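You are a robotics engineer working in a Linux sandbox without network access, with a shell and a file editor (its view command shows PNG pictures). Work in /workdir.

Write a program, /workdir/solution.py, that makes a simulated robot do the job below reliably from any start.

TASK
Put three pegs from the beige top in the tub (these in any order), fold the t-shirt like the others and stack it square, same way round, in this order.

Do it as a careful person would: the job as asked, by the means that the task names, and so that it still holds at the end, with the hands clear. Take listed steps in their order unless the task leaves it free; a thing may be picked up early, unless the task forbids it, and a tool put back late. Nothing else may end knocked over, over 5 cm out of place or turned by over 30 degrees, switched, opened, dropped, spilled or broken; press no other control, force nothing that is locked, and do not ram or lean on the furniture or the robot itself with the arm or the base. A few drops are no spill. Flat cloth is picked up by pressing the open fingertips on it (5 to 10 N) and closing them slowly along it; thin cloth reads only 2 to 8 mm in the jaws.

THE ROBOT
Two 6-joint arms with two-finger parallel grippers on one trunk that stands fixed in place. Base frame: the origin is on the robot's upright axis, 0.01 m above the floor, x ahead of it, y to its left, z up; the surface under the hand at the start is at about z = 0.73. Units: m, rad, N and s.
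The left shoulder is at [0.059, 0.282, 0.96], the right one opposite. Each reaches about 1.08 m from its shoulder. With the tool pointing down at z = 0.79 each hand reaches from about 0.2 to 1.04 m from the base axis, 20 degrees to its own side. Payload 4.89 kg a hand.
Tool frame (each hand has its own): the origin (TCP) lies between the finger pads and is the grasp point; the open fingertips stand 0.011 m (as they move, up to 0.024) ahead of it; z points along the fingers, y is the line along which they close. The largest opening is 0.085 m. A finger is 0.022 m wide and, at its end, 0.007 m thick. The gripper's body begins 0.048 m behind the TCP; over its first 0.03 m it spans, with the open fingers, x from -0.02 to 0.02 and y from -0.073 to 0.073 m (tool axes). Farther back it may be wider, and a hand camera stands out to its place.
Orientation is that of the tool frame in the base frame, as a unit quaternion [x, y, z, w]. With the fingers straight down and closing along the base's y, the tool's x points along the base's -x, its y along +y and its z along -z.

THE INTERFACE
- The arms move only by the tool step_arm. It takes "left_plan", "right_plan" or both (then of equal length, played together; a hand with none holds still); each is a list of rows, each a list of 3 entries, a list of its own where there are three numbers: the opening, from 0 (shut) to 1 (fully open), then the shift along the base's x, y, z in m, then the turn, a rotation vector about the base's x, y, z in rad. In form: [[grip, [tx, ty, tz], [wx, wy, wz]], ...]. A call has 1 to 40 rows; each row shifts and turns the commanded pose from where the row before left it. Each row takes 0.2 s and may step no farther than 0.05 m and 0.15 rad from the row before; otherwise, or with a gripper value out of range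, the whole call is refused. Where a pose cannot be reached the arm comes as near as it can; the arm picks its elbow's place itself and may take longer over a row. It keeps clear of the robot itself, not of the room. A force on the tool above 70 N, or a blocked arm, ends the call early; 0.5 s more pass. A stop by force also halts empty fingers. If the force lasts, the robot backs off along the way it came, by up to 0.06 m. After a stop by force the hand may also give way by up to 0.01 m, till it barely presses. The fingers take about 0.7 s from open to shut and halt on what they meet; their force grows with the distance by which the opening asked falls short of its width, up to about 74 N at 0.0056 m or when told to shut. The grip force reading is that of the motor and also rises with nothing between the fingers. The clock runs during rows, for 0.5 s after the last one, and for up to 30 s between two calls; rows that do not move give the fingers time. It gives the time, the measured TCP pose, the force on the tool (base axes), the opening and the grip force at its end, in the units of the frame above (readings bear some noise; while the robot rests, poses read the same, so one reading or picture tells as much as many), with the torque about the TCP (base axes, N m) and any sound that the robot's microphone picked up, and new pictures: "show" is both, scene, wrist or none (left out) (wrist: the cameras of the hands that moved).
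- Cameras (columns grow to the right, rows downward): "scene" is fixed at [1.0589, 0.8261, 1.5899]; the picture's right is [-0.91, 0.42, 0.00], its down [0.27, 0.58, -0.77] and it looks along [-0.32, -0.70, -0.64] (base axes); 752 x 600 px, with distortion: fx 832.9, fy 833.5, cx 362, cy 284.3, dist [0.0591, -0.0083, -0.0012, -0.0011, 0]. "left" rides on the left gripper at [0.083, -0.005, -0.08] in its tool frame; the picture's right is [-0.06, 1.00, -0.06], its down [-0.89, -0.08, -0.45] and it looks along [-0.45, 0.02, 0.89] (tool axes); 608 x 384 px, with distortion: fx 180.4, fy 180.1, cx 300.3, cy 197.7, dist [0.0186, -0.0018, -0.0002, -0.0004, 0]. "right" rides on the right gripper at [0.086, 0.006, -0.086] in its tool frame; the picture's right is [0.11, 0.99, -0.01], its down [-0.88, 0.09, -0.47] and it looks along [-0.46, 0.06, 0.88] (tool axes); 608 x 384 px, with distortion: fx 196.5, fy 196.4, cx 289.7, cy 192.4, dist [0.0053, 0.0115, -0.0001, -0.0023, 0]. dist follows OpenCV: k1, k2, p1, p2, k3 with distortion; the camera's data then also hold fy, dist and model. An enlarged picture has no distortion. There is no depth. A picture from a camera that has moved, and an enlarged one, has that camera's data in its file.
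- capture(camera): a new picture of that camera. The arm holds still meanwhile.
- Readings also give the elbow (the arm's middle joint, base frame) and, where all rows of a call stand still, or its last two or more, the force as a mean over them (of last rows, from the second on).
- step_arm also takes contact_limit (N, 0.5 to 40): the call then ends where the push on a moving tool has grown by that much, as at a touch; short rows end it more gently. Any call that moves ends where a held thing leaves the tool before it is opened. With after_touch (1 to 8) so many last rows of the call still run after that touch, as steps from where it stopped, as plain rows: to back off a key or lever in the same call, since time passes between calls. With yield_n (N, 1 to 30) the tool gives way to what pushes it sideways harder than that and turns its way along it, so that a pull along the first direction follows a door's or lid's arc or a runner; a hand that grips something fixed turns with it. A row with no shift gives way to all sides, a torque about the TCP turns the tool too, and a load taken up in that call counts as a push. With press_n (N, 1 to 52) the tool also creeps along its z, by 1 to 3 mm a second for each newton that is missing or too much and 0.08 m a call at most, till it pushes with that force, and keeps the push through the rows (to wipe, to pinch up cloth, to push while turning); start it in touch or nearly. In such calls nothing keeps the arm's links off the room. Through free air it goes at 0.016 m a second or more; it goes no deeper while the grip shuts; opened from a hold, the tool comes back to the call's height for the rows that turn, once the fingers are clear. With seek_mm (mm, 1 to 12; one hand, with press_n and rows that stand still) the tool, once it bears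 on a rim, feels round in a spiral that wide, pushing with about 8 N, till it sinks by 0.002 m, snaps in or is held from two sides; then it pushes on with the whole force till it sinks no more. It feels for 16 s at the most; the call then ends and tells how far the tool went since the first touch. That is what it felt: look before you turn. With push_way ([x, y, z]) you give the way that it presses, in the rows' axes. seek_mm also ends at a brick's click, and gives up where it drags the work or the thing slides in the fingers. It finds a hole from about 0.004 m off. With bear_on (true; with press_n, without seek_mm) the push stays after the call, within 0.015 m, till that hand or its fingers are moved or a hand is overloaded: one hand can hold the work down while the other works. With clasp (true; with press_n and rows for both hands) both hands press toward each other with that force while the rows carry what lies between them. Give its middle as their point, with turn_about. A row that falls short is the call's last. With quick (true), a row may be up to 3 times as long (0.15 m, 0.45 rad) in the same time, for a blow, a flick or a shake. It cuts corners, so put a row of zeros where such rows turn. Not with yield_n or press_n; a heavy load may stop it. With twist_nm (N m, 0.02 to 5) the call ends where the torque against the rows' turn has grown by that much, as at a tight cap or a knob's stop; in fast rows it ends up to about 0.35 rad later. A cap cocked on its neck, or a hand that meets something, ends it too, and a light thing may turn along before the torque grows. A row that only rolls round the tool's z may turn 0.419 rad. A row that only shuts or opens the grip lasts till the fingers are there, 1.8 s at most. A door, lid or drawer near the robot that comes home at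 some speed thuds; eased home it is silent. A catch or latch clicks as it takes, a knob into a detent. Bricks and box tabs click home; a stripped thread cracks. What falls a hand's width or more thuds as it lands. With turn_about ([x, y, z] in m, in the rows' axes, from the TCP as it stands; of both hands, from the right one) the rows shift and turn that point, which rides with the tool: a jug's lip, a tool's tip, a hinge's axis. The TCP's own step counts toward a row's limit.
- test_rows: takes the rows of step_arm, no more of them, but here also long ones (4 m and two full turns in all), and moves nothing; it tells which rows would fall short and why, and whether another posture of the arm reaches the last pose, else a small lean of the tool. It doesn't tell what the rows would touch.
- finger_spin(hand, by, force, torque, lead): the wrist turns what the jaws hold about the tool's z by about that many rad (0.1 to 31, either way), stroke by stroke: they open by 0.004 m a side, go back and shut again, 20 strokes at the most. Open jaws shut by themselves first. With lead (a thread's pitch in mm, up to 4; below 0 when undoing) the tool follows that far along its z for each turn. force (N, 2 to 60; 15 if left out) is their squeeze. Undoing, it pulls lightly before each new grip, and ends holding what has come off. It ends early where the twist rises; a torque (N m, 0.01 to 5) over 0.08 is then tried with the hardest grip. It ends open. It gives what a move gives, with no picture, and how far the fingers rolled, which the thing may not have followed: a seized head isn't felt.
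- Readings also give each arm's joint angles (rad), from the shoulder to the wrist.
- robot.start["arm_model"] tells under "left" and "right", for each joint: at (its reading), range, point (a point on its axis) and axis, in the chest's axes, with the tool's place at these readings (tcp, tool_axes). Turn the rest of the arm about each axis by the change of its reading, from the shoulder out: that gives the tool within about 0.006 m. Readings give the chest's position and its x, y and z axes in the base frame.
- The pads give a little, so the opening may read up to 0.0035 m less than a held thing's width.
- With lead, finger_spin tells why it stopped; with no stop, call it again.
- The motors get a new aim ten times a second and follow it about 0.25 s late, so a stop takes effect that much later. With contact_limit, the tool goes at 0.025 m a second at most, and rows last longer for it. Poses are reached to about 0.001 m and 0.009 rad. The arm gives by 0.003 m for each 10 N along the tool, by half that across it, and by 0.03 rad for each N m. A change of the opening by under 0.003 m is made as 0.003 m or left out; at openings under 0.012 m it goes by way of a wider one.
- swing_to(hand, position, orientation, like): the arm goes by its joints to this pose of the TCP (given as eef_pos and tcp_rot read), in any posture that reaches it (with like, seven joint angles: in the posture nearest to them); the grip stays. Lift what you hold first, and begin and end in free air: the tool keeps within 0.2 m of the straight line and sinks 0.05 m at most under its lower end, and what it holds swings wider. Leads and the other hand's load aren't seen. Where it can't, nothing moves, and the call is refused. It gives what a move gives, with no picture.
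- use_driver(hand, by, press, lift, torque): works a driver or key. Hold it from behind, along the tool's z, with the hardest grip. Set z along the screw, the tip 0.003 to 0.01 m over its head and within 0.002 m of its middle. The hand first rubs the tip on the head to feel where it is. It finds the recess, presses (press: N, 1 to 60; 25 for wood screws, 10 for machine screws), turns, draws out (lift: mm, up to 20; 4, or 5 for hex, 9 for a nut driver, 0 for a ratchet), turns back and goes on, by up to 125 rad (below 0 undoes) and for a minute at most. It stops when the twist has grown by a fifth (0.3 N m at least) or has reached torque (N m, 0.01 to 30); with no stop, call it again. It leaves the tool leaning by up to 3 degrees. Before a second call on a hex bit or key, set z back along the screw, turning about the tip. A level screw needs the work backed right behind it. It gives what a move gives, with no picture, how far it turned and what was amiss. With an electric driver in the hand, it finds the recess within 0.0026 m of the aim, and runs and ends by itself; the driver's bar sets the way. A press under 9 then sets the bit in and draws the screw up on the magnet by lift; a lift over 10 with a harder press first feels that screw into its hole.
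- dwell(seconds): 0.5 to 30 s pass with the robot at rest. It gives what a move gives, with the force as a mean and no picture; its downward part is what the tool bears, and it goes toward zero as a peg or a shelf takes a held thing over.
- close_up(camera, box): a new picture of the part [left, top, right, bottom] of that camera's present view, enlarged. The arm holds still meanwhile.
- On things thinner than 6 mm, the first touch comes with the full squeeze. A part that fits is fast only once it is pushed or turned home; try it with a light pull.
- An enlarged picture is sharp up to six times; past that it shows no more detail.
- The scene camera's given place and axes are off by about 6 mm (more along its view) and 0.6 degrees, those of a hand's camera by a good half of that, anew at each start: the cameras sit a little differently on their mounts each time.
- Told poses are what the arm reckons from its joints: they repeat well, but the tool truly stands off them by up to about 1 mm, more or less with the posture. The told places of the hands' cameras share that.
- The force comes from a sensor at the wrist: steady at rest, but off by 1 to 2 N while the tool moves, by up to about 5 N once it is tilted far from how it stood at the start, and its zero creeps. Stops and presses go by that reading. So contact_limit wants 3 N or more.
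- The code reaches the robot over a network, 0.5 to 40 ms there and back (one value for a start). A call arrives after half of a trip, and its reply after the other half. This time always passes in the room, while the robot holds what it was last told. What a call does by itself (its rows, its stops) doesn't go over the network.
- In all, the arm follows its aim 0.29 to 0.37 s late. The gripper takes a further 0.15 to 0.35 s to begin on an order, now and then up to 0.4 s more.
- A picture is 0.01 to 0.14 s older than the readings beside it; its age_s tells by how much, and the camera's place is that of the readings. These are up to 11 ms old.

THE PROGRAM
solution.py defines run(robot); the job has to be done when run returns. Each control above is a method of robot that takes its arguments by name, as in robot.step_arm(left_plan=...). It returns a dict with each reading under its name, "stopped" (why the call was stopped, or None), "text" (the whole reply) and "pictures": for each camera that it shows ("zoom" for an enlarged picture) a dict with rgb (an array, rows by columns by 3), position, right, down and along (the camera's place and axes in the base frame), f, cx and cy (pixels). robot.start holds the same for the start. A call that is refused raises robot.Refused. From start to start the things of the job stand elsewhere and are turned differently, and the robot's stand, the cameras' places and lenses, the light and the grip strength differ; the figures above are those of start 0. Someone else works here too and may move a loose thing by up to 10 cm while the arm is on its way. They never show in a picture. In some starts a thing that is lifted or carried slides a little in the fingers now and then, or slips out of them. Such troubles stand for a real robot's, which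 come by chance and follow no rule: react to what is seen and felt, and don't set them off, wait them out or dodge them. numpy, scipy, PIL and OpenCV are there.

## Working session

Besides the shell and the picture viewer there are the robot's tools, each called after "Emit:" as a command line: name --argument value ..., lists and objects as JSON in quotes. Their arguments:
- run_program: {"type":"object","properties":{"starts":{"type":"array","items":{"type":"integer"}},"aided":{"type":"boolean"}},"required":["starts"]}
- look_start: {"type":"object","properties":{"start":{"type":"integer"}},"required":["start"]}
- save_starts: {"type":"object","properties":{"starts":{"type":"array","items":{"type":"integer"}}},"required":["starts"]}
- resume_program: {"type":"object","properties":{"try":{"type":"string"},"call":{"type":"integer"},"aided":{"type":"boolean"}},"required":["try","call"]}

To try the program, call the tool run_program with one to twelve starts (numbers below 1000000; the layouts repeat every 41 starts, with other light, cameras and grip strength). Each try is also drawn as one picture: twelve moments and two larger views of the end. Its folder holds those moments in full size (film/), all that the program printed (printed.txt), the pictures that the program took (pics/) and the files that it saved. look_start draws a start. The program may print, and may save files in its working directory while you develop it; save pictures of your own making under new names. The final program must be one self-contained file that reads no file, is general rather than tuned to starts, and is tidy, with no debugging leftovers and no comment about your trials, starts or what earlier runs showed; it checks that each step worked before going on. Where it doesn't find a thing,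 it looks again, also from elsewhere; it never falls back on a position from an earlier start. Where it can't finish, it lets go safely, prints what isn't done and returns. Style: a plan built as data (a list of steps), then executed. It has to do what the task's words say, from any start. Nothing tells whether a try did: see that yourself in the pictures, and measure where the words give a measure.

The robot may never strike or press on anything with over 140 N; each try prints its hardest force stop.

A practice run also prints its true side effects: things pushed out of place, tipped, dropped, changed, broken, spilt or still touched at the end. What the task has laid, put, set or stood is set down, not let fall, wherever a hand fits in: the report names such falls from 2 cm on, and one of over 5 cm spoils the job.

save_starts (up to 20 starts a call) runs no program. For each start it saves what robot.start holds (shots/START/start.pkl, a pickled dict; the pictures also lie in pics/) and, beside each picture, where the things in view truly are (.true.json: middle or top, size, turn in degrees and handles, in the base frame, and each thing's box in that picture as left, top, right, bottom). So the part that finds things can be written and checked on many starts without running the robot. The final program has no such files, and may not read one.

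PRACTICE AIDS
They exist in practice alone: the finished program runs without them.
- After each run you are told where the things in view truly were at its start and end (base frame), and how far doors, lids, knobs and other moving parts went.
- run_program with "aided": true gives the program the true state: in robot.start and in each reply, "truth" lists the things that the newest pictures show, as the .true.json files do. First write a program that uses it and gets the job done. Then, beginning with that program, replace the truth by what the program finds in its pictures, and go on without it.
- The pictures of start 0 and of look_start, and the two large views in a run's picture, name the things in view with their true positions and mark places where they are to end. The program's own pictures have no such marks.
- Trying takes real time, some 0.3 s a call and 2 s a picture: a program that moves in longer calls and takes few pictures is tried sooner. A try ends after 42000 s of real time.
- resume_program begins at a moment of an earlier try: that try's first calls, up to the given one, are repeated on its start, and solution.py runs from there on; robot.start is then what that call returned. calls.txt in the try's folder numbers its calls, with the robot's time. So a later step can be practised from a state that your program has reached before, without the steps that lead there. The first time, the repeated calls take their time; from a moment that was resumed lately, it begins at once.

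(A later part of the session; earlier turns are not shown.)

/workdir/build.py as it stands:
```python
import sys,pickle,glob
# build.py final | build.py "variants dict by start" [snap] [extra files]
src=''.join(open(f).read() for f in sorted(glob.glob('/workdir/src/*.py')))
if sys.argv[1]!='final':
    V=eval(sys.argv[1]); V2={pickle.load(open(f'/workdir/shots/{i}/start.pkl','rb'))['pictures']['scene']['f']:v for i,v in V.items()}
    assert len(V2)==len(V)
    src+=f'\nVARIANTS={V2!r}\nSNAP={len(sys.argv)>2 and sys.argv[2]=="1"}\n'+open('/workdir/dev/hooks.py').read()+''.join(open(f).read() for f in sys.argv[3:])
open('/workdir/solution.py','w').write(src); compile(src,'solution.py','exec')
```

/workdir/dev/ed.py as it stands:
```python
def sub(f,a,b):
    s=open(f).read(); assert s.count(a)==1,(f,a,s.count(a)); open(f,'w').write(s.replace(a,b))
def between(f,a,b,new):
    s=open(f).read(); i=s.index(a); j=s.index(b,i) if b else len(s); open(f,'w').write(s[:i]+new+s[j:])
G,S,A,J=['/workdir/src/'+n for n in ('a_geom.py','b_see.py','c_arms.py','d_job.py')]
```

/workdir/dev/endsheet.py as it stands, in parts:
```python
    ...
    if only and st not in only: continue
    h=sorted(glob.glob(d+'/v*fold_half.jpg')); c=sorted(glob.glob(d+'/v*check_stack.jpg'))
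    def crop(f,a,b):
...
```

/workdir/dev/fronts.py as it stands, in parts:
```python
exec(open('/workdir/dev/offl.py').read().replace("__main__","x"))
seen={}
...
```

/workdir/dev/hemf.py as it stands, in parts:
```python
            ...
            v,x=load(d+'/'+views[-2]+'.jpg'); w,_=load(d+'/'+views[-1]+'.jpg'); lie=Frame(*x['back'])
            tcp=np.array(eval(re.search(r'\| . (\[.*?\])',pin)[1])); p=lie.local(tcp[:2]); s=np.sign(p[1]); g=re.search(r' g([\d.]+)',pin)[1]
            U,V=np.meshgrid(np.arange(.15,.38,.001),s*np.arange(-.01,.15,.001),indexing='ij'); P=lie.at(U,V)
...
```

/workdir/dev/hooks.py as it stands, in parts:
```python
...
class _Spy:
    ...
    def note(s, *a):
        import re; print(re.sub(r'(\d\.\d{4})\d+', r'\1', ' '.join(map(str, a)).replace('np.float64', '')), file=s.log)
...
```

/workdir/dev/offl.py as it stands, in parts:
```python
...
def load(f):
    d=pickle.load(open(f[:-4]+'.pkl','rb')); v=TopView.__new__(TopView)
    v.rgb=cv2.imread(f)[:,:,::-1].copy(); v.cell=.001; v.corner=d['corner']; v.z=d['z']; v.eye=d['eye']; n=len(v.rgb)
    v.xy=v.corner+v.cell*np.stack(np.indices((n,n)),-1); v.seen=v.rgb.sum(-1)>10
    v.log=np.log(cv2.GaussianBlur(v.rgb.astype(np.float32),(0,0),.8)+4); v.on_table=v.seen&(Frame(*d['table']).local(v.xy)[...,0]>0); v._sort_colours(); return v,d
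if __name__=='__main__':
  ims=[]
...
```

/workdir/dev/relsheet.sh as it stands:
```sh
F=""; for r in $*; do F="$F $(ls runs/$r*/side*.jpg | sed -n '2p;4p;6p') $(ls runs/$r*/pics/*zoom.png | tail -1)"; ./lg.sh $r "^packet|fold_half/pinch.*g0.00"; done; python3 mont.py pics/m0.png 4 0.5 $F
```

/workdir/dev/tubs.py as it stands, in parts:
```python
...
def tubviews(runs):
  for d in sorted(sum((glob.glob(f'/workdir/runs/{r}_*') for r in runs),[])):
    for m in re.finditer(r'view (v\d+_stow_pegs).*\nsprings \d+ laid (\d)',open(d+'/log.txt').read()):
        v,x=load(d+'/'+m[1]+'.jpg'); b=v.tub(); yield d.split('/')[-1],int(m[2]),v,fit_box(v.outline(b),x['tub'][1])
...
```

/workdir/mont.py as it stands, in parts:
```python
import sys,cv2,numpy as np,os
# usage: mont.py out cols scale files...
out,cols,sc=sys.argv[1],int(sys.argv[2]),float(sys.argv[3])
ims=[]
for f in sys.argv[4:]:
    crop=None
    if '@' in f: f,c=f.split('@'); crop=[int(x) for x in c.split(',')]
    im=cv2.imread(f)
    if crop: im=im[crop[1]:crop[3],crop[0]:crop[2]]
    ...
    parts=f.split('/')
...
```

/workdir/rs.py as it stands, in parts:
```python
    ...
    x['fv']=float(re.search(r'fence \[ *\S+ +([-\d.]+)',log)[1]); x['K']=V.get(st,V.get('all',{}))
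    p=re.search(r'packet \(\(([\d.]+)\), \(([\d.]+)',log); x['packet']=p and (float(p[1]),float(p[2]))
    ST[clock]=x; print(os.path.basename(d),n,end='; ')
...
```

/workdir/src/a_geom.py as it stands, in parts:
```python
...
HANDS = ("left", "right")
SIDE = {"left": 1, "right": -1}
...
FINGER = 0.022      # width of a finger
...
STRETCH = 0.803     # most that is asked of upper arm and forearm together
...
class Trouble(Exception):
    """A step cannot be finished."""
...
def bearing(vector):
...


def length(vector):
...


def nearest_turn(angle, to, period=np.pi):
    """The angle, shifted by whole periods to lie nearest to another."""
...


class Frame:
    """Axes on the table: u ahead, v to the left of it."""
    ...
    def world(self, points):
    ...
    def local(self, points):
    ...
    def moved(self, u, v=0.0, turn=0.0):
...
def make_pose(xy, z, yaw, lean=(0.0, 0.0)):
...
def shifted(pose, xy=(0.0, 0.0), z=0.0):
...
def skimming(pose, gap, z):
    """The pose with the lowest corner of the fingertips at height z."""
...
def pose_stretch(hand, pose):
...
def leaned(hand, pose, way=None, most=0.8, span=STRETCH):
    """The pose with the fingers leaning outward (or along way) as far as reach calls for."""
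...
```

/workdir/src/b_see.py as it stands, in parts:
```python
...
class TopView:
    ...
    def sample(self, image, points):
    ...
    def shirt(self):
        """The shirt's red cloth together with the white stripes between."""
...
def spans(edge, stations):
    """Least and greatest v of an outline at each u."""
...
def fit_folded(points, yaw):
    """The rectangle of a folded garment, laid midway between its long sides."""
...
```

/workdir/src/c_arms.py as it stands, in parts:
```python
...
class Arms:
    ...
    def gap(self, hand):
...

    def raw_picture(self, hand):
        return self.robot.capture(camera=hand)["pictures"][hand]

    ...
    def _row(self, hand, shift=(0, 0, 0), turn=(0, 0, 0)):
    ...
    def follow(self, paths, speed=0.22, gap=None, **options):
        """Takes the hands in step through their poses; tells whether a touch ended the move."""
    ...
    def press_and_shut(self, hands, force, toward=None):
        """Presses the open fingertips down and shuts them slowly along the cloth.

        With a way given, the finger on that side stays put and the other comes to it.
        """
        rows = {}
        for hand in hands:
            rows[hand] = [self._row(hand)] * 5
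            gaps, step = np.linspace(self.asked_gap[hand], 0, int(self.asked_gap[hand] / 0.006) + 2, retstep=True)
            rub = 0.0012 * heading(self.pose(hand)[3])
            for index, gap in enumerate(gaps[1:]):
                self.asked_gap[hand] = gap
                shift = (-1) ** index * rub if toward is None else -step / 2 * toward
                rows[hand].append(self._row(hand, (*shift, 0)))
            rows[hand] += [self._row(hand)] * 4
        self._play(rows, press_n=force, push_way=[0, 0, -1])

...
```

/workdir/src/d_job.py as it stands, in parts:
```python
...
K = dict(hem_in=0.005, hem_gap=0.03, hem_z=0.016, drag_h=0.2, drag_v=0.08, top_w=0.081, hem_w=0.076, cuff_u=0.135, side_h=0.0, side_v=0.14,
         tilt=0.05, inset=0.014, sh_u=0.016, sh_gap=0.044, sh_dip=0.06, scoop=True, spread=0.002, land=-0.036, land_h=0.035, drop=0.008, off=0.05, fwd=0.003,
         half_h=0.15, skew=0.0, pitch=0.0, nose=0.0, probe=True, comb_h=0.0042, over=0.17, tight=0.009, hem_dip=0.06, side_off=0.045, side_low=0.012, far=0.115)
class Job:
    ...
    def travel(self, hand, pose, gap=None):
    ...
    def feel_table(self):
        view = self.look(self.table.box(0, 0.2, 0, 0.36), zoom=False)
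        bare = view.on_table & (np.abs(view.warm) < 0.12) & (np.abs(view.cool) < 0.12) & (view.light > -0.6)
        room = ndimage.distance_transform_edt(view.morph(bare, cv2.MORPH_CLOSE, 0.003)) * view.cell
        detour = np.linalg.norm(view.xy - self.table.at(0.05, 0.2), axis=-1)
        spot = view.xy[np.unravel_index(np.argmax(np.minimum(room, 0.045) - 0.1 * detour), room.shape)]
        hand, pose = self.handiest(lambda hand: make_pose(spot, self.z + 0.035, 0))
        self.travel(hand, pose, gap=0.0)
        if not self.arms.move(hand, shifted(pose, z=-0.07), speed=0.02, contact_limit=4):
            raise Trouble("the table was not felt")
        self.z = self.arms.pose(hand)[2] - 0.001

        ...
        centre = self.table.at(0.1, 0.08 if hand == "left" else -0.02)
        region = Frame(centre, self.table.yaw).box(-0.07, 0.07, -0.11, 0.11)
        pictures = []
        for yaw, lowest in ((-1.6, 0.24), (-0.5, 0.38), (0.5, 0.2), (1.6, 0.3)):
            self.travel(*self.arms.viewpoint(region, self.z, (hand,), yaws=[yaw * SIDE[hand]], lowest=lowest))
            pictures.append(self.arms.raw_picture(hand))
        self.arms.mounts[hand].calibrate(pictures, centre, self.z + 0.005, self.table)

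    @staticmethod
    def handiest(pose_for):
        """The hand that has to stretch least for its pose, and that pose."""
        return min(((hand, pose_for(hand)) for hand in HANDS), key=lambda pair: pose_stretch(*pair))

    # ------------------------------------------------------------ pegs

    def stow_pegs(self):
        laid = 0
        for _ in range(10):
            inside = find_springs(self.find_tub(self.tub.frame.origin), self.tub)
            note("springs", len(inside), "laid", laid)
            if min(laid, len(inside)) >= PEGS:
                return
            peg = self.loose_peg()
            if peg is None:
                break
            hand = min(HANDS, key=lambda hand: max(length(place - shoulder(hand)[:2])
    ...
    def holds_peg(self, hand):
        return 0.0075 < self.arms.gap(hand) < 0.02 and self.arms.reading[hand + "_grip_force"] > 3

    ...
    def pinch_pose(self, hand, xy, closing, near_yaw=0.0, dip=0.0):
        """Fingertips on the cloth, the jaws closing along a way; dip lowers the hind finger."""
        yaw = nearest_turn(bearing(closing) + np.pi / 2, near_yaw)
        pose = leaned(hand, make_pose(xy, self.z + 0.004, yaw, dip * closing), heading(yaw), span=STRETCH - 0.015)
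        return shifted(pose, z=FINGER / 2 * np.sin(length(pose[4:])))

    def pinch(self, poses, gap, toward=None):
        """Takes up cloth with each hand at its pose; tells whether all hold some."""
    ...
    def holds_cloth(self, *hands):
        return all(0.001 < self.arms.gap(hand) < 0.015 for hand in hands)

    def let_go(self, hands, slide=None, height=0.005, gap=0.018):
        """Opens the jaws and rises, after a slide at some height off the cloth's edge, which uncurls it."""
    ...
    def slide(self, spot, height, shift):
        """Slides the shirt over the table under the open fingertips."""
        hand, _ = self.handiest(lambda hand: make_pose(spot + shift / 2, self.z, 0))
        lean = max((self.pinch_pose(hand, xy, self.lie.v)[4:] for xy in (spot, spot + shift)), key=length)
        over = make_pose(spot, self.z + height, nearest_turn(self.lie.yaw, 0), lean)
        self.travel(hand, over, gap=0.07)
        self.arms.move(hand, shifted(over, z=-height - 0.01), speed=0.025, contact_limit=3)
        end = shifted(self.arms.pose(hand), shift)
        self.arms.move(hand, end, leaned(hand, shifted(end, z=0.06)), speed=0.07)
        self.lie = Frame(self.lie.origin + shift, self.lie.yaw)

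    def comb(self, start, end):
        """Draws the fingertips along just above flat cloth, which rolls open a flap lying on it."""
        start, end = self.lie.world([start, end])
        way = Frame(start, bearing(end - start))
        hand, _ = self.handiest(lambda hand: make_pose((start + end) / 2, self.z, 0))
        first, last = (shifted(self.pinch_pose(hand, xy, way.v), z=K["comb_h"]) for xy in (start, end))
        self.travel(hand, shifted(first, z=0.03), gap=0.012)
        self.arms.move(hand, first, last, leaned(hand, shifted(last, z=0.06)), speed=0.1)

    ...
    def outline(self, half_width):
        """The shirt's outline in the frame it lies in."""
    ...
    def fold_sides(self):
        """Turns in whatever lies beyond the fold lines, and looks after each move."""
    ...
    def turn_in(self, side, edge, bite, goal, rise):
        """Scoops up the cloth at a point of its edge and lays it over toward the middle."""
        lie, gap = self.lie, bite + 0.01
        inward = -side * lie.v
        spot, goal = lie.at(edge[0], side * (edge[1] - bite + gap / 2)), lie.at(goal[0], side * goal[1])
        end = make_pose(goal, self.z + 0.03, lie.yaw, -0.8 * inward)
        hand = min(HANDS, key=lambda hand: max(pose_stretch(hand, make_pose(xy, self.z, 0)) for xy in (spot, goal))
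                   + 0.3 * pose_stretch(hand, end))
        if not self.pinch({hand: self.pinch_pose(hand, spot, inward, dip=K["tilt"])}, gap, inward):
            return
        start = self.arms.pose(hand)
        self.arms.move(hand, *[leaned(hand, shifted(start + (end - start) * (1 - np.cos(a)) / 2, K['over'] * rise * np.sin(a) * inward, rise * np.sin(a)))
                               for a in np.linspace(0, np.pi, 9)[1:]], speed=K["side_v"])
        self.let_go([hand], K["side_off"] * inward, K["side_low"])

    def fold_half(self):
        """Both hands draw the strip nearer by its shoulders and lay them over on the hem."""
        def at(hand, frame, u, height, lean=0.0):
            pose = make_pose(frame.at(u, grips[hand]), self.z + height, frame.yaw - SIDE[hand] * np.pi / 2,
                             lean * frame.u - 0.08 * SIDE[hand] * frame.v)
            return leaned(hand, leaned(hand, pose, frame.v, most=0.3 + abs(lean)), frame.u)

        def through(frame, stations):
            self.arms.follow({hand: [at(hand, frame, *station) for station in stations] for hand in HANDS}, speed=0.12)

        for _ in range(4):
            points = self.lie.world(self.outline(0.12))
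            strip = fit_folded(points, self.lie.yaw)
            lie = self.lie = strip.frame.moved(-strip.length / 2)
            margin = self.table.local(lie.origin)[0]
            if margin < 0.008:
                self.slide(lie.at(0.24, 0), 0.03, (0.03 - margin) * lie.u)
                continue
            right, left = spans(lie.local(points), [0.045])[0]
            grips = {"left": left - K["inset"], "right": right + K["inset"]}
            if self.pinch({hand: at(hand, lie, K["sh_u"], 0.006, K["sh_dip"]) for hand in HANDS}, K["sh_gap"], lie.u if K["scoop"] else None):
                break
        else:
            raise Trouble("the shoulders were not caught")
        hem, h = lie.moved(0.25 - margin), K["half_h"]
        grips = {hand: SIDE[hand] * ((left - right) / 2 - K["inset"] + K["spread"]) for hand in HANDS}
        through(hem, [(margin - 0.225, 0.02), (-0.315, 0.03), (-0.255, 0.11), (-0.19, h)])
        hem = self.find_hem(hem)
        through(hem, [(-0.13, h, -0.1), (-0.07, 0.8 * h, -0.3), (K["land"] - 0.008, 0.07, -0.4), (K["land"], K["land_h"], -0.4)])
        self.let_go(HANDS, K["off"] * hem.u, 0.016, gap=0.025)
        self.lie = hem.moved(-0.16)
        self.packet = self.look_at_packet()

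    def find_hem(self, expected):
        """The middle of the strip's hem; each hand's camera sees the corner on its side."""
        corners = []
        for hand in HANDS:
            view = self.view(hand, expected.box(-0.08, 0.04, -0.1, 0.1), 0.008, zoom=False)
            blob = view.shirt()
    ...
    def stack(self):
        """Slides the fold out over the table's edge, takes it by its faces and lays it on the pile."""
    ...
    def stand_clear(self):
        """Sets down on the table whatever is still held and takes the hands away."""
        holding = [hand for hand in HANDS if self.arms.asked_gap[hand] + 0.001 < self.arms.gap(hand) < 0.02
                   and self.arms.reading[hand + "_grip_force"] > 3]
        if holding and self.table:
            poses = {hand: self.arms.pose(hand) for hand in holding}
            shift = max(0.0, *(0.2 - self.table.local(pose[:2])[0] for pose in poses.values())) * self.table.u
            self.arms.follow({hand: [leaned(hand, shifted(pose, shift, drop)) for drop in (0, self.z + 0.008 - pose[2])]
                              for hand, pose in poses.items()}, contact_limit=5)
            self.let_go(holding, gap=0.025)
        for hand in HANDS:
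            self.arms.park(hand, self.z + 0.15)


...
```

```bash
cd /workdir && cat > dev/tmp.py <<'E'
exec(open('/workdir/dev/offl.py').read().replace("__main__","x"))
import re
for d in sorted(glob.glob('runs/02[45]_*')):
    f=sorted(glob.glob(d+'/v*fold_half.jpg'))[0]
    v,x=load(f); P=v.outline(v.shirt()); s=fit_folded(P,x['back'][1]); lie=s.frame.moved(-s.length/2); e=lie.local(P)
    r,l=spans(e,[.045])[0]; log=open(d+'/log.txt').read()
    pin=[re.findall(r' g([\d.]+ [\d.]+)',l) for l in log.split('\n') if 'fold_half/pinch' in l and re.search(r'g0\.00?\d* ',l) and float(re.search(r' g([\d.]+)',l)[1])<.011]
    print(d[5:],round(s.length,3),np.round(1000*np.array([r,l])),np.round(1000*spans(e[:,::-1],[r+.014,l-.014])[:,0]),round(s.frame.yaw-x['back'][1],2),pin,re.findall(r'packet \(\(([\d.]+)',log),re.findall(r'result \[([\d.]+)',log))
E
python3 dev/tmp.py | tr -d "'"
```

```text
024_start14 0.354 [-70.  72.] [9. 2.] -0.0 [[0.0048 20.9, 0.0041 24.7]] [0.1797, 0.1713] [0.185]
024_start15 0.352 [-65.  68.] [4. 8.] -0.0 [[0.0068 4.6, 0.0071 6.0]] [0.1679, 0.1616] [0.178]
024_start17 0.351 [-72.  75.] [ 9. 16.] 0.0 [[0.0027 50.2, 0.0049 9.3]] [0.1743, 0.1700] [0.173]
024_start18 0.349 [-69.  70.] [9. 2.] -0.0 [[0.0052 8.1, 0.0044 8.5]] [0.1714, 0.1634] [0.163]
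024_start19 0.362 [-70.  74.] [12.  4.] 0.0 [[0.0044 9.8, 0.0037 19.5]] [0.1807, 0.1793] [0.187]
024_start2 0.355 [-68.  69.] [12.  2.] 0.0 [[0.0028 85.9, 0.0024 85.6]] [0.1719, 0.1613] [0.162]
024_start4 0.344 [-66.  67.] [7. 6.] 0.0 [[0.0043 13.0, 0.0032 19.2]] [0.1729, 0.1634] [0.183]
024_start5 0.355 [-72.  71.] [12.  4.] -0.0 [[0.0021 36.7, 0.0032 36.4]] [0.1857, 0.1853] [0.185]
024_start6 0.359 [-69.  77.] [ 7. 20.] -0.0 [[0.0 67.3, 0.0029 83.5], [0.0 66.8], [0.0 67.2], [0.0 67.3], [0.0033 12.4]] [0.1675, 0.1658] [0.178]
024_start7 0.35 [-65.  68.] [4. 3.] -0.0 [[0.0037 57.4, 0.0065 8.1]] [0.1797, 0.1704] [0.18]
024_start8 0.358 [-72.  71.] [10.  7.] 0.0 [[0.0025 67.0, 0.0051 12.5]] [0.1741, 0.1673] [0.193]
024_start9 0.348 [-67.  67.] [6. 3.] -0.0 [[0.003 71.5, 0.003 71.9]] [0.1755, 0.1657] [0.167]
025_start0 0.355 [-75.  77.] [11. 12.] -0.0 [[0.0043 8.8, 0.004 19.9]] [0.1863, 0.1791] [0.191]
025_start1 0.358 [-79.  80.] [15. 13.] -0.0 [[0.0022 36.5, 0.0033 16.0]] [0.1853, 0.1814] [0.187]
025_start10 0.361 [-74.  69.] [ 5. 13.] 0.0 [[0.0056 3.1, 0.0063 4.5]] [0.1807, 0.1785] [0.183]
025_start11 0.36 [-75.  76.] [ 7. 15.] 0.0 [[0.0021 84.8, 0.0029 84.6]] [0.1864, 0.1830] [0.19]
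025_start12 0.352 [-71.  72.] [7. 9.] 0.0 [[0.0053 8.3, 0.0033 78.1]] [0.1780, 0.1712] [0.18]
025_start13 0.352 [-73.  71.] [12.  6.] -0.0 [[0.006 5.3, 0.006 6.3]] [0.1782, 0.1668] [0.172]
025_start16 0.353 [-74.  73.] [13.  3.] -0.0 [[0.0028 61.9, 0.004 12.1]] [0.1806, 0.1640] [0.183]
025_start3 0.358 [-76.  76.] [15. 10.] -0.0 [[0.0036 20.1, 0.004 12.9]] [0.1817, 0.1721] [0.185]
025_start47 0.346 [-71.  70.] [ 4. 11.] -0.0 [[0.0032 11.3, 0.0032 91.0]] [0.1846, 0.1782] [0.18]
025_start49 0.36 [-72.  74.] [9. 9.] 0.0 [[0.0048 7.1, 0.0056 4.2]] [0.1831, 0.1777] [0.187]
025_start6 0.344 [-71.  69.] [8. 8.] 0.0 [[0.0044 13.8, 0.004 16.2]] [0.1727, 0.1571] [0.175]
025_start8 0.359 [-76.  75.] [10. 24.] -0.0 [[0.0 54.1, 0.0044 10.0], [0.0 54.1], [0.0 53.9], [0.0 53.8], [0.0 54.1], [0.0 54.0], [0.0015 0.1, 0.0044 13.4]] [0.2233, 0.2222] [0.219]
```

```bash
cd /workdir && python3 - <<'E'
exec(open('dev/ed.py').read())
sub(J,'land=-0.036','land=-0.052')
between(J,'    @staticmethod\n    def handiest','    # ------------------------------------------------------------ pegs','''    @staticmethod
    def handiest(poses_for):
        """The hand that has to stretch and lean least for its poses, and those poses."""
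        def strain(hand):
            return sum(pose_stretch(hand, pose) + 0.3 * length(pose[4:]) for pose in poses_for(hand))

        hand = min(HANDS, key=strain)
        return hand, poses_for(hand)

''')
sub(J,'''hand, pose = self.handiest(lambda hand: make_pose(spot, self.z + 0.035, 0))''','''hand, (pose,) = self.handiest(lambda hand: [make_pose(spot, self.z + 0.035, 0)])''')
sub(J,'''        return shifted(pose, z=FINGER / 2 * np.sin(length(pose[4:])))
''','''        return leaned(hand, shifted(pose, z=FINGER / 2 * np.sin(length(pose[4:]))), most=1.0)
''')
sub(J,'''return all(0.001 < self.arms.gap(hand) < 0.015 for hand in hands)''','''return all(0.001 < self.arms.gap(hand) < 0.015 and self.arms.squeeze(hand) > 0.6 for hand in hands)''')
sub(J,'''< 0.02 and self.arms.reading[hand + "_grip_force"] > 3''','''< 0.02 and self.arms.squeeze(hand) > 3''')
sub(J,'''and self.arms.reading[hand + "_grip_force"] > 3]''','''and self.arms.squeeze(hand) > 1]''')
sub(A,'''    def raw_picture(self, hand):''','''    def squeeze(self, hand):
        return self.reading[hand + "_grip_force"]

    def raw_picture(self, hand):''')
sub(A,'''rows[hand] += [self._row(hand)] * 4''','''rows[hand] += [self._row(hand)] * 5''')
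between(J,'        hand, _ = self.handiest(lambda hand: make_pose(spot + shift / 2','        over = make_pose(spot, self.z + height,','''        hand, ends = self.handiest(lambda hand: [self.pinch_pose(hand, xy, self.lie.v) for xy in (spot, spot + shift)])
        lean = max((pose[4:] for pose in ends), key=length)
''')
between(J,'        start, end = self.lie.world([start, end])','        self.travel(hand, shifted(first, z=0.03), gap=0.012)','''        start, end = self.lie.world([start, end])
        ends = [make_pose(xy, self.z, nearest_turn(bearing(end - start), 0)) for xy in (start, end)]
        hand, ends = self.handiest(lambda hand: [leaned(hand, pose, span=STRETCH - 0.015) for pose in ends])
        first, last = (skimming(pose, 0.012, self.z + 0.0082) for pose in ends)
''')
between(J,'        hand = min(HANDS, key=lambda hand: max(pose_stretch(hand, make_pose(xy, self.z, 0)) for xy in (spot, goal))','        start = self.arms.pose(hand)','''        hand, (grasp, _) = self.handiest(
            lambda hand: [self.pinch_pose(hand, spot, inward, dip=K["tilt"]), leaned(hand, end)])
        note("turn_in", hand, grasp, end, pose_stretch(hand, end))
        if not self.pinch({hand: grasp}, gap, inward):
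            return
''')
between(J,'    def fold_half(self):','        self.let_go(HANDS, K["off"]','''    def fold_half(self):
        """Both hands draw the strip nearer by its shoulders and lay them over on the hem."""
        def at(hand, frame, u, height, lean=0.0):
            deeper, v = grips[hand]
            u += deeper if lean >= 0 else -deeper
            pose = make_pose(frame.at(u, v), self.z + height, frame.yaw - SIDE[hand] * np.pi / 2,
                             lean * frame.u - 0.08 * SIDE[hand] * frame.v)
            return leaned(hand, leaned(hand, pose, frame.v, most=0.3 + abs(lean)), frame.u)

        def through(frame, stations):
            self.arms.follow({hand: [at(hand, frame, *station) for station in stations] for hand in HANDS}, speed=0.12)
            return self.holds_cloth(*HANDS)

        for _ in range(4):
            points = self.lie.world(self.outline(0.12))
            strip = fit_folded(points, self.lie.yaw)
            lie = self.lie = strip.frame.moved(-strip.length / 2)
            margin = self.table.local(lie.origin)[0]
            if margin < 0.008:
                self.slide(lie.at(0.24, 0), 0.03, (0.03 - margin) * lie.u)
                continue
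            right, left = spans(lie.local(points), [0.045])[0] + [K["inset"], -K["inset"]]
            slants = np.clip(spans(lie.local(points)[:, ::-1], [left, right])[:, 0] - 0.009, 0, 0.03)
            grips = dict(zip(HANDS, zip(slants, (left, right))))
            note("grips", grips)
            if self.pinch({hand: at(hand, lie, K["sh_u"], 0.006, K["sh_dip"]) for hand in HANDS}, K["sh_gap"], lie.u):
                if through(lie, [(0.025, 0.02)]):
                    break
                self.let_go(HANDS, -0.02 * lie.u)
        else:
            raise Trouble("the shoulders were not caught")
        hem, h = lie.moved(0.25 - margin), K["half_h"]
        grips = {hand: (grips[hand][0], SIDE[hand] * ((left - right) / 2 + K["spread"])) for hand in HANDS}
        if not through(hem, [(-0.315, 0.03), (-0.255, 0.11), (-0.19, h)]):
            raise Trouble("a shoulder slipped from the fingers")
        hem = self.find_hem(hem)
        through(hem, [(-0.13, h, -0.1), (-0.078, 0.8 * h, -0.3), (K["land"] - 0.004, 0.07, -0.4), (K["land"], K["land_h"], -0.4)])
''')
E
python3 rs.py 025 fold_sides "{'all':{'side_h':-0.012}}" 0
```

```text
025_start0 106; 025_start1 124; 025_start10 124; 025_start11 121; 025_start12 143; 025_start13 115; 025_start16 117; 025_start3 113; 025_start47 133; 025_start49 119; 025_start6 120; 025_start8 132; 
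```

Emit:
resume_program --try "025_start8" --call 132 --aided true

```text
start 8: the program ran to its end; ended at 383 s after 57 calls; force stops 0; side effects: none; picture: runs/028_start8/film.png
truly, at the start (base frame, m): peg middle [0.672, 0.221, 0.755], turned -74.0 degrees; shirt tub top [0.817, 0.378, 0.754], turned -71.0 degrees; peg middle [0.714, 0.409, 0.755], turned -82.0 degrees; peg middle [0.744, 0.278, 0.755], turned -116.0 degrees; striped t-shirt middle [0.88, 0.078, 0.753], its own corners (two of the hem, then the upper outer ends) [[0.667, 0.154, 0.751], [0.749, -0.103, 0.754], [1.03, -0.089, 0.752], [0.866, 0.228, 0.779]], the middle of its top edge [1.031, 0.133, 0.751], 100% lying open; tub middle [0.817, 0.378, 0.766], turned -71.0 degrees
truly, at the end (base frame, m): peg middle [0.843, 0.382, 0.759], turned -73.0 degrees; shirt tub top [0.818, 0.378, 0.754], turned -71.0 degrees; peg middle [0.824, 0.376, 0.759], turned -72.0 degrees; peg middle [0.8, 0.369, 0.759], turned -72.0 degrees; striped t-shirt middle [0.888, -0.26, 0.801], its own corners (two of the hem, then the upper outer ends) [[0.835, -0.194, 0.807], [0.908, -0.223, 0.79], [0.981, -0.189, 0.751], [0.814, -0.32, 0.786]], the middle of its top edge [0.884, -0.174, 0.79], 31% lying open
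Stopped: the shirt does not lie square on the pile. Not done: make sure that it lies square.
```

```bash
cd /workdir && grep -v "view \|^\[" runs/028_start8/log.txt | cut -c1-200; rm -f pics/m0.png; python3 mont.py pics/m0.png 5 0.5 runs/028_start8/v*.jpg
```

```text
turn_in left [ 0.7562  0.2497   0.7538  0.3284  0.0161 -0.0473] [ 0.8133      0.0821  0.7793  0.3284 -0.2580  0.7572] 0.8765
strip sleeve_fold [[-110, 76], [-203, 71], [-129, 73], [-131, 84], [-130, 92]]
turn_in left [ 0.8732   -0.0938  0.7591  0.3284  0.5139  0.2279] [ 0.8196  0.0635  0.7793  0.3284  0.2580 -0.7572] 0.6156
strip sleeve_fold [[-73, 75], [-76, 70], [-73, 74], [-81, 84], [-86, 90]]
grips {'left': ((0.0124), (0.0723)), 'right': ((0.0008), (-0.0596))}
hem [((0.0025), (0.0692)), ((-0.0169), (-0.1027))]
packet ((0.1752), (0.1815)) [ 0.0834 -0.0075] -0.1782
packet ((0.1889), (0.1733)) [-0.0420  0.0290] -0.3227
choice ((0.0), 0.12, 1.3) 0.0420
result [0.234 0.139] [17. 41. 15. 12.] -0.36 pile [0.169 0.153]
z 0.7493 table (array([0.6601, 0.0560]), 0.2391) pile (array([ 0.8809, -0.2706 ]), 1.1042, ((0.1692), (0.1526))) err {'left': array([ 2.9,  0.8, -4.8, -1.7, -1.6, -0.4]), 'right': array([ 1.7, -0.1, -
```

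View /workdir/pics/m0.png

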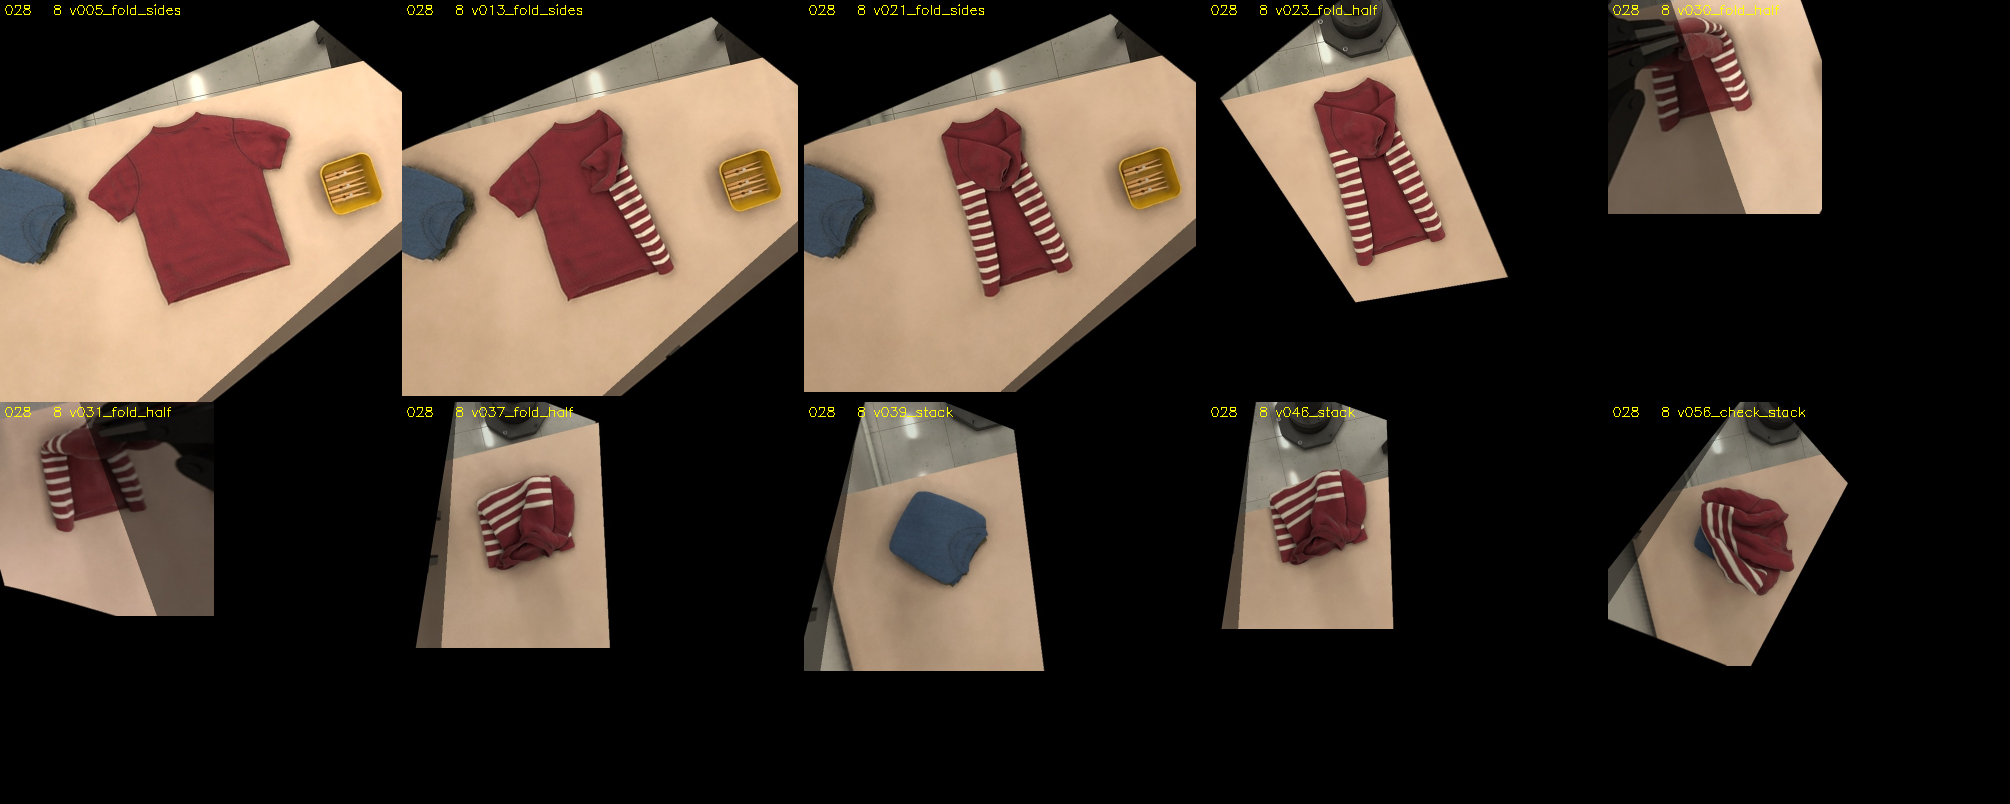

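```bash
cd /workdir && cat > dev/tops.py <<'E'
exec(open('/workdir/dev/offl.py').read().replace("__main__","x"))
import re
T=[]
for d in sorted(sum((glob.glob(f'/workdir/runs/{r}*') for r in sys.argv[2:]),[])):
    log=open(d+'/log.txt').read(); fs=sorted(glob.glob(d+'/v*fold_sides.jpg')); c=.001/float(sys.argv[1])
    if len(fs)<2: continue
    ims=[]
    for f,(a,b) in zip(fs[:2],((0.03,.23),(-.06,.1))):
        v,x=load(f); lie=Frame(*x['back'])
        U,V=np.meshgrid(np.arange(-.01,.22,c),np.arange(a,b,c),indexing='ij'); P=lie.at(U,V)
        im=np.stack([v.sample(v.rgb[...,k],P) for k in (2,1,0)],-1); ims.append(np.clip(im*190/np.median(v.rgb[v.red][:,0]),0,255).astype(np.uint8))
    t=np.hstack(ims).copy(); m=re.search(r'turn_in t=.*?\| (.).* g([\d.]+)',log)
    cv2.putText(t,d.split('/')[-1].replace('start','')+' '+m[1]+' '+m[2],(40,14),0,.5,(255,0,0),1); T.append(np.pad(t,((0,3),(0,4),(0,0))))
n=max(1,1900//T[0].shape[1])
while len(T)%n: T.append(T[0]*0)
cv2.imwrite('/workdir/pics/m0.png',np.vstack([np.hstack(T[i:i+n]) for i in range(0,len(T),n)]))
E
rm -f pics/m0.png; python3 dev/tops.py 1 024 025 028
```

```text
(no output)
```

View /workdir/pics/m0.png

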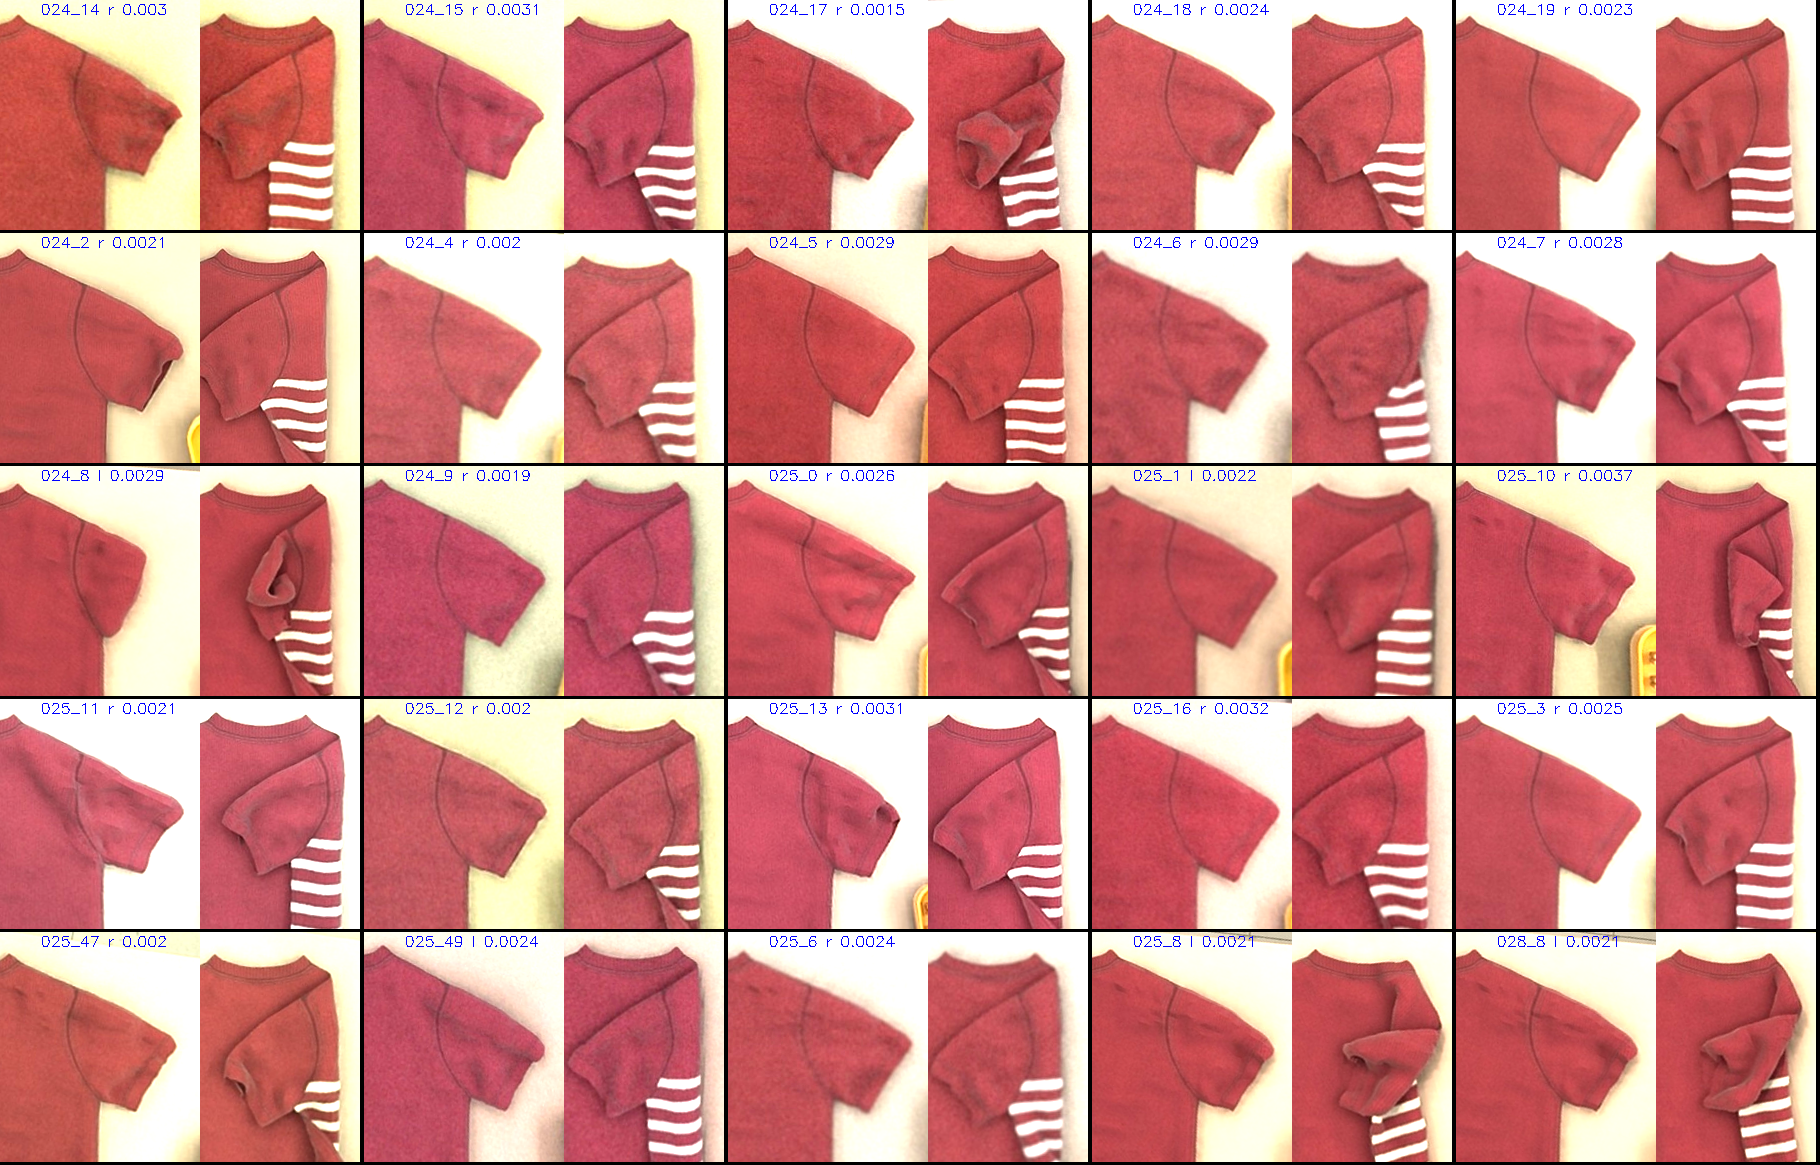

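```bash
cd /workdir && python3 rs.py 025 fold_sides "{'all':{'cuff_u':0.118}}" 0 fold_sides
```

```text
025_start0 106; 025_start1 124; 025_start10 124; 025_start11 121; 025_start12 143; 025_start13 115; 025_start16 117; 025_start3 113; 025_start47 133; 025_start49 119; 025_start6 120; 025_start8 132; 
```

Emit:
resume_program --try "025_start8" --call 132

```text
start 8: the program ran to its end; ended at 330 s after 38 calls; force stops 0; side effects: none; picture: runs/029_start8/film.png
truly, at the start (base frame, m): peg middle [0.672, 0.221, 0.755], turned -74.0 degrees; shirt tub top [0.817, 0.378, 0.754], turned -71.0 degrees; peg middle [0.714, 0.409, 0.755], turned -82.0 degrees; peg middle [0.744, 0.278, 0.755], turned -116.0 degrees; striped t-shirt middle [0.88, 0.078, 0.753], its own corners (two of the hem, then the upper outer ends) [[0.667, 0.154, 0.751], [0.749, -0.103, 0.754], [1.03, -0.089, 0.752], [0.866, 0.228, 0.779]], the middle of its top edge [1.031, 0.133, 0.751], 100% lying open; tub middle [0.817, 0.378, 0.766], turned -71.0 degrees
truly, at the end (base frame, m): peg middle [0.843, 0.382, 0.759], turned -73.0 degrees; shirt tub top [0.818, 0.378, 0.754], turned -71.0 degrees; peg middle [0.824, 0.376, 0.759], turned -72.0 degrees; peg middle [0.8, 0.369, 0.759], turned -72.0 degrees; striped t-shirt middle [0.857, 0.083, 0.757], its own corners (two of the hem, then the upper outer ends) [[1.001, 0.157, 0.768], [1.01, 0.097, 0.772], [0.773, 0.097, 0.775], [0.807, 0.012, 0.759]], the middle of its top edge [0.707, 0.033, 0.751], 51% lying open
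```

```bash
cd /workdir && python3 rs.py 024 fold_sides "{'all':{'cuff_u':0.118}}" 0 fold_sides; echo; grep "^strip\|^turn_in\|SHORT" runs/029_start8/log.txt | cut -c1-200; cat > dev/sides.py <<'E'
exec(open('/workdir/dev/offl.py').read().replace("__main__","x"))
import re
T=[]
for d in sorted(sum((glob.glob(f'/workdir/runs/{r}*') for r in sys.argv[2:]),[])):
    fs=sorted(glob.glob(d+'/v*fold_sides.jpg')); c=.001/float(sys.argv[1])
    for i,f in enumerate(fs[1:]):
        v,x=load(f); lie=Frame(*x['back'])
        U,V=np.meshgrid(np.arange(-.01,.38,c),np.arange(-.14,.14,c),indexing='ij'); P=lie.at(U,V)
        im=np.stack([v.sample(v.rgb[...,k],P) for k in (2,1,0)],-1); t=np.clip(im*190/np.median(v.rgb[v.red][:,0]),0,255).astype(np.uint8).copy()
        cv2.putText(t,d.split('/')[-1].replace('start','')+f' {i}',(4,14),0,.5,(255,0,0),1); T.append(np.pad(t,((0,3),(0,4),(0,0))))
n=min(len(T),max(1,2000//T[0].shape[1]))
while len(T)%n: T.append(T[0]*0)
cv2.imwrite('/workdir/pics/m0.png',np.vstack([np.hstack(T[i:i+n]) for i in range(0,len(T),n)]))
E
rm -f pics/m0.png; python3 dev/sides.py 1 029
```

```text
024_start14 104; 024_start15 110; 024_start17 112; 024_start18 118; 024_start19 109; 024_start2 142; 024_start4 107; 024_start5 106; 024_start6 114; 024_start7 127; 024_start8 144; 024_start9 118; 
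turn_in left [ 0.7357  0.2569  0.7538  0.3284  0.0161 -0.0473] [ 0.8015    0.0640  0.7793  0.3284 -0.2580  0.7572] 0.8772
strip sleeve_fold [[-110, 70], [-205, 72], [-129, 70], [-131, 96], [-129, 125]]
turn_in left [ 0.9550  0.2479  0.7540  0.3284  0.0539 -0.0344 ] [ 0.9868  0.1703  0.7793  0.3284 -0.2580  0.7572] 0.9848
strip hem_fold [[-112, 70], [-204, 73], [-129, 72], [-130, 70], [-128, 68]]
turn_in left [ 0.8614 -0.1116  0.7593  0.3284  0.5328  0.2344] [ 0.7997  0.0691  0.7793  0.3284  0.2580 -0.7572] 0.5944
strip sleeve_fold [[-75, 65], [-76, 69], [-71, 69], [-93, 69], [-118, 65]]
turn_in left [1.0325 0.0281 0.7612 0.3284 0.9822 0.2082 ] [ 1.0098  0.1000  0.7793  0.3284  0.2580 -0.7572] 0.7954
strip hem_fold [[-76, 64], [-77, 68], [-73, 69], [-74, 68], [-67, 67]]
```

View /workdir/pics/m0.png

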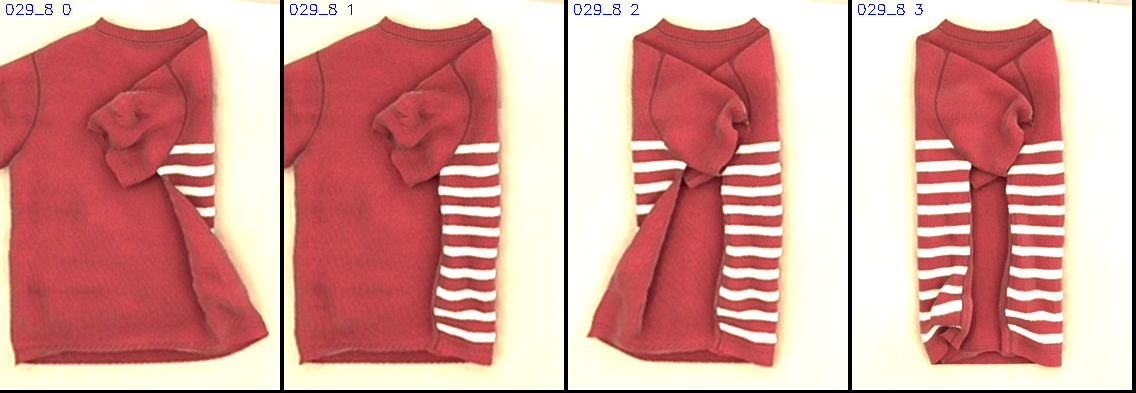

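```bash
cd /workdir && python3 - <<'E'
import glob
exec(''.join(open(f).read() for f in sorted(glob.glob('src/*.py'))))
class J(Job):
    def __init__(s): s.z=.7493
j=J(); lie=Frame((0,0),.3284)
for spot,goal,side in (((1.0325,.0281),(1.0098,.1),-1),((.955,.2479),(.9868,.1703),1),((.7357,.2569),(.8015,.064),1),((.8614,-.1116),(.7997,.069),-1)):
    inward=-side*lie.v; end=make_pose(goal,j.z+.03,lie.yaw,-.8*inward)
    for h in HANDS:
        g=j.pinch_pose(h,spot,inward,dip=.05); e=leaned(h,end)
        print(side,h,round(pose_stretch(h,g),3),np.round(lie.local(g[4:]),2),round(pose_stretch(h,e),3),np.round(lie.local(e[4:]),2))
E
```

```text
-1 left 0.813 [ 1.   -0.12] 0.795 [-0.  -0.8]
-1 right 0.802 [0.84 0.05] 0.958 [ 0.28 -0.75]
1 left 0.788 [ 0.04 -0.05] 0.802 [0.6 0.4]
1 right 0.852 [1.01 0.02] 0.962 [0.  0.8]
1 left 0.578 [-0.   -0.05] 0.801 [0.2 0.6]
1 right 0.787 [ 0.3  -0.05] 0.749 [0.  0.8]
-1 left 0.788 [0.58 0.05] 0.594 [-0.  -0.8]
-1 right 0.75 [0.   0.05] 0.802 [ 0.17 -0.75]
```

Emit:
resume_program --try "024_start17" --call 112

```text
start 17: the program ran to its end; ended at 256 s after 33 calls; force stops 0; side effects: none; picture: runs/030_start17/film.png
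truly, at the start (base frame, m): peg middle [0.692, 0.046, 0.749], turned -64.0 degrees; shirt tub top [0.888, 0.16, 0.748], turned -97.0 degrees; peg middle [0.762, 0.155, 0.749], turned -92.0 degrees; peg middle [0.796, 0.067, 0.749], turned -92.0 degrees; striped t-shirt middle [0.875, -0.132, 0.747], its own corners (two of the hem, then the upper outer ends) [[0.682, -0.02, 0.746], [0.71, -0.287, 0.748], [0.926, -0.225, 0.769], [0.944, 0.081, 0.747]], the middle of its top edge [1.035, -0.121, 0.745], 100% lying open; folded blue t-shirt middle [0.899, -0.452, 0.773]; folded green t-shirt middle [0.9, -0.46, 0.753]
truly, at the end (base frame, m): peg middle [0.911, 0.157, 0.753], turned -98.0 degrees; shirt tub top [0.888, 0.16, 0.748], turned -97.0 degrees; peg middle [0.891, 0.159, 0.753], turned -97.0 degrees; peg middle [0.867, 0.162, 0.753], turned -97.0 degrees; striped t-shirt middle [0.85, -0.117, 0.751], its own corners (two of the hem, then the upper outer ends) [[1.033, -0.062, 0.754], [1.007, -0.137, 0.757], [0.767, -0.09, 0.77], [0.791, -0.173, 0.759]], the middle of its top edge [0.691, -0.114, 0.745], 54% lying open
```

Emit:
resume_program --try "024_start6" --call 114

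```text
start 6: the program ran to its end; ended at 316 s after 45 calls; force stops 0; side effects: none; picture: runs/031_start6/film.png
truly, at the start (base frame, m): peg middle [0.786, 0.18, 0.74], turned -99.0 degrees; shirt tub top [0.86, 0.147, 0.739], turned -97.0 degrees; peg middle [0.758, 0.024, 0.74], turned -95.0 degrees; peg middle [0.674, 0.127, 0.74], turned -61.0 degrees; striped t-shirt middle [0.849, -0.147, 0.738], its own corners (two of the hem, then the upper outer ends) [[0.657, -0.03, 0.737], [0.682, -0.298, 0.739], [0.962, -0.338, 0.738], [0.923, 0.061, 0.737]], the middle of its top edge [1.0, -0.123, 0.737], 100% lying open; tub middle [0.86, 0.147, 0.751], turned -97.0 degrees; folded blue t-shirt middle [0.88, -0.487, 0.764]; folded green t-shirt middle [0.88, -0.495, 0.745]
truly, at the end (base frame, m): peg middle [0.89, 0.142, 0.744], turned -97.0 degrees; shirt tub top [0.865, 0.146, 0.739], turned -97.0 degrees; peg middle [0.866, 0.145, 0.744], turned -97.0 degrees; peg middle [0.843, 0.149, 0.744], turned -96.0 degrees; striped t-shirt middle [0.827, -0.135, 0.743], its own corners (two of the hem, then the upper outer ends) [[0.987, -0.09, 0.753], [0.98, -0.15, 0.758], [0.738, -0.114, 0.756], [0.771, -0.17, 0.746]], the middle of its top edge [0.669, -0.138, 0.737], 56% lying open
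```

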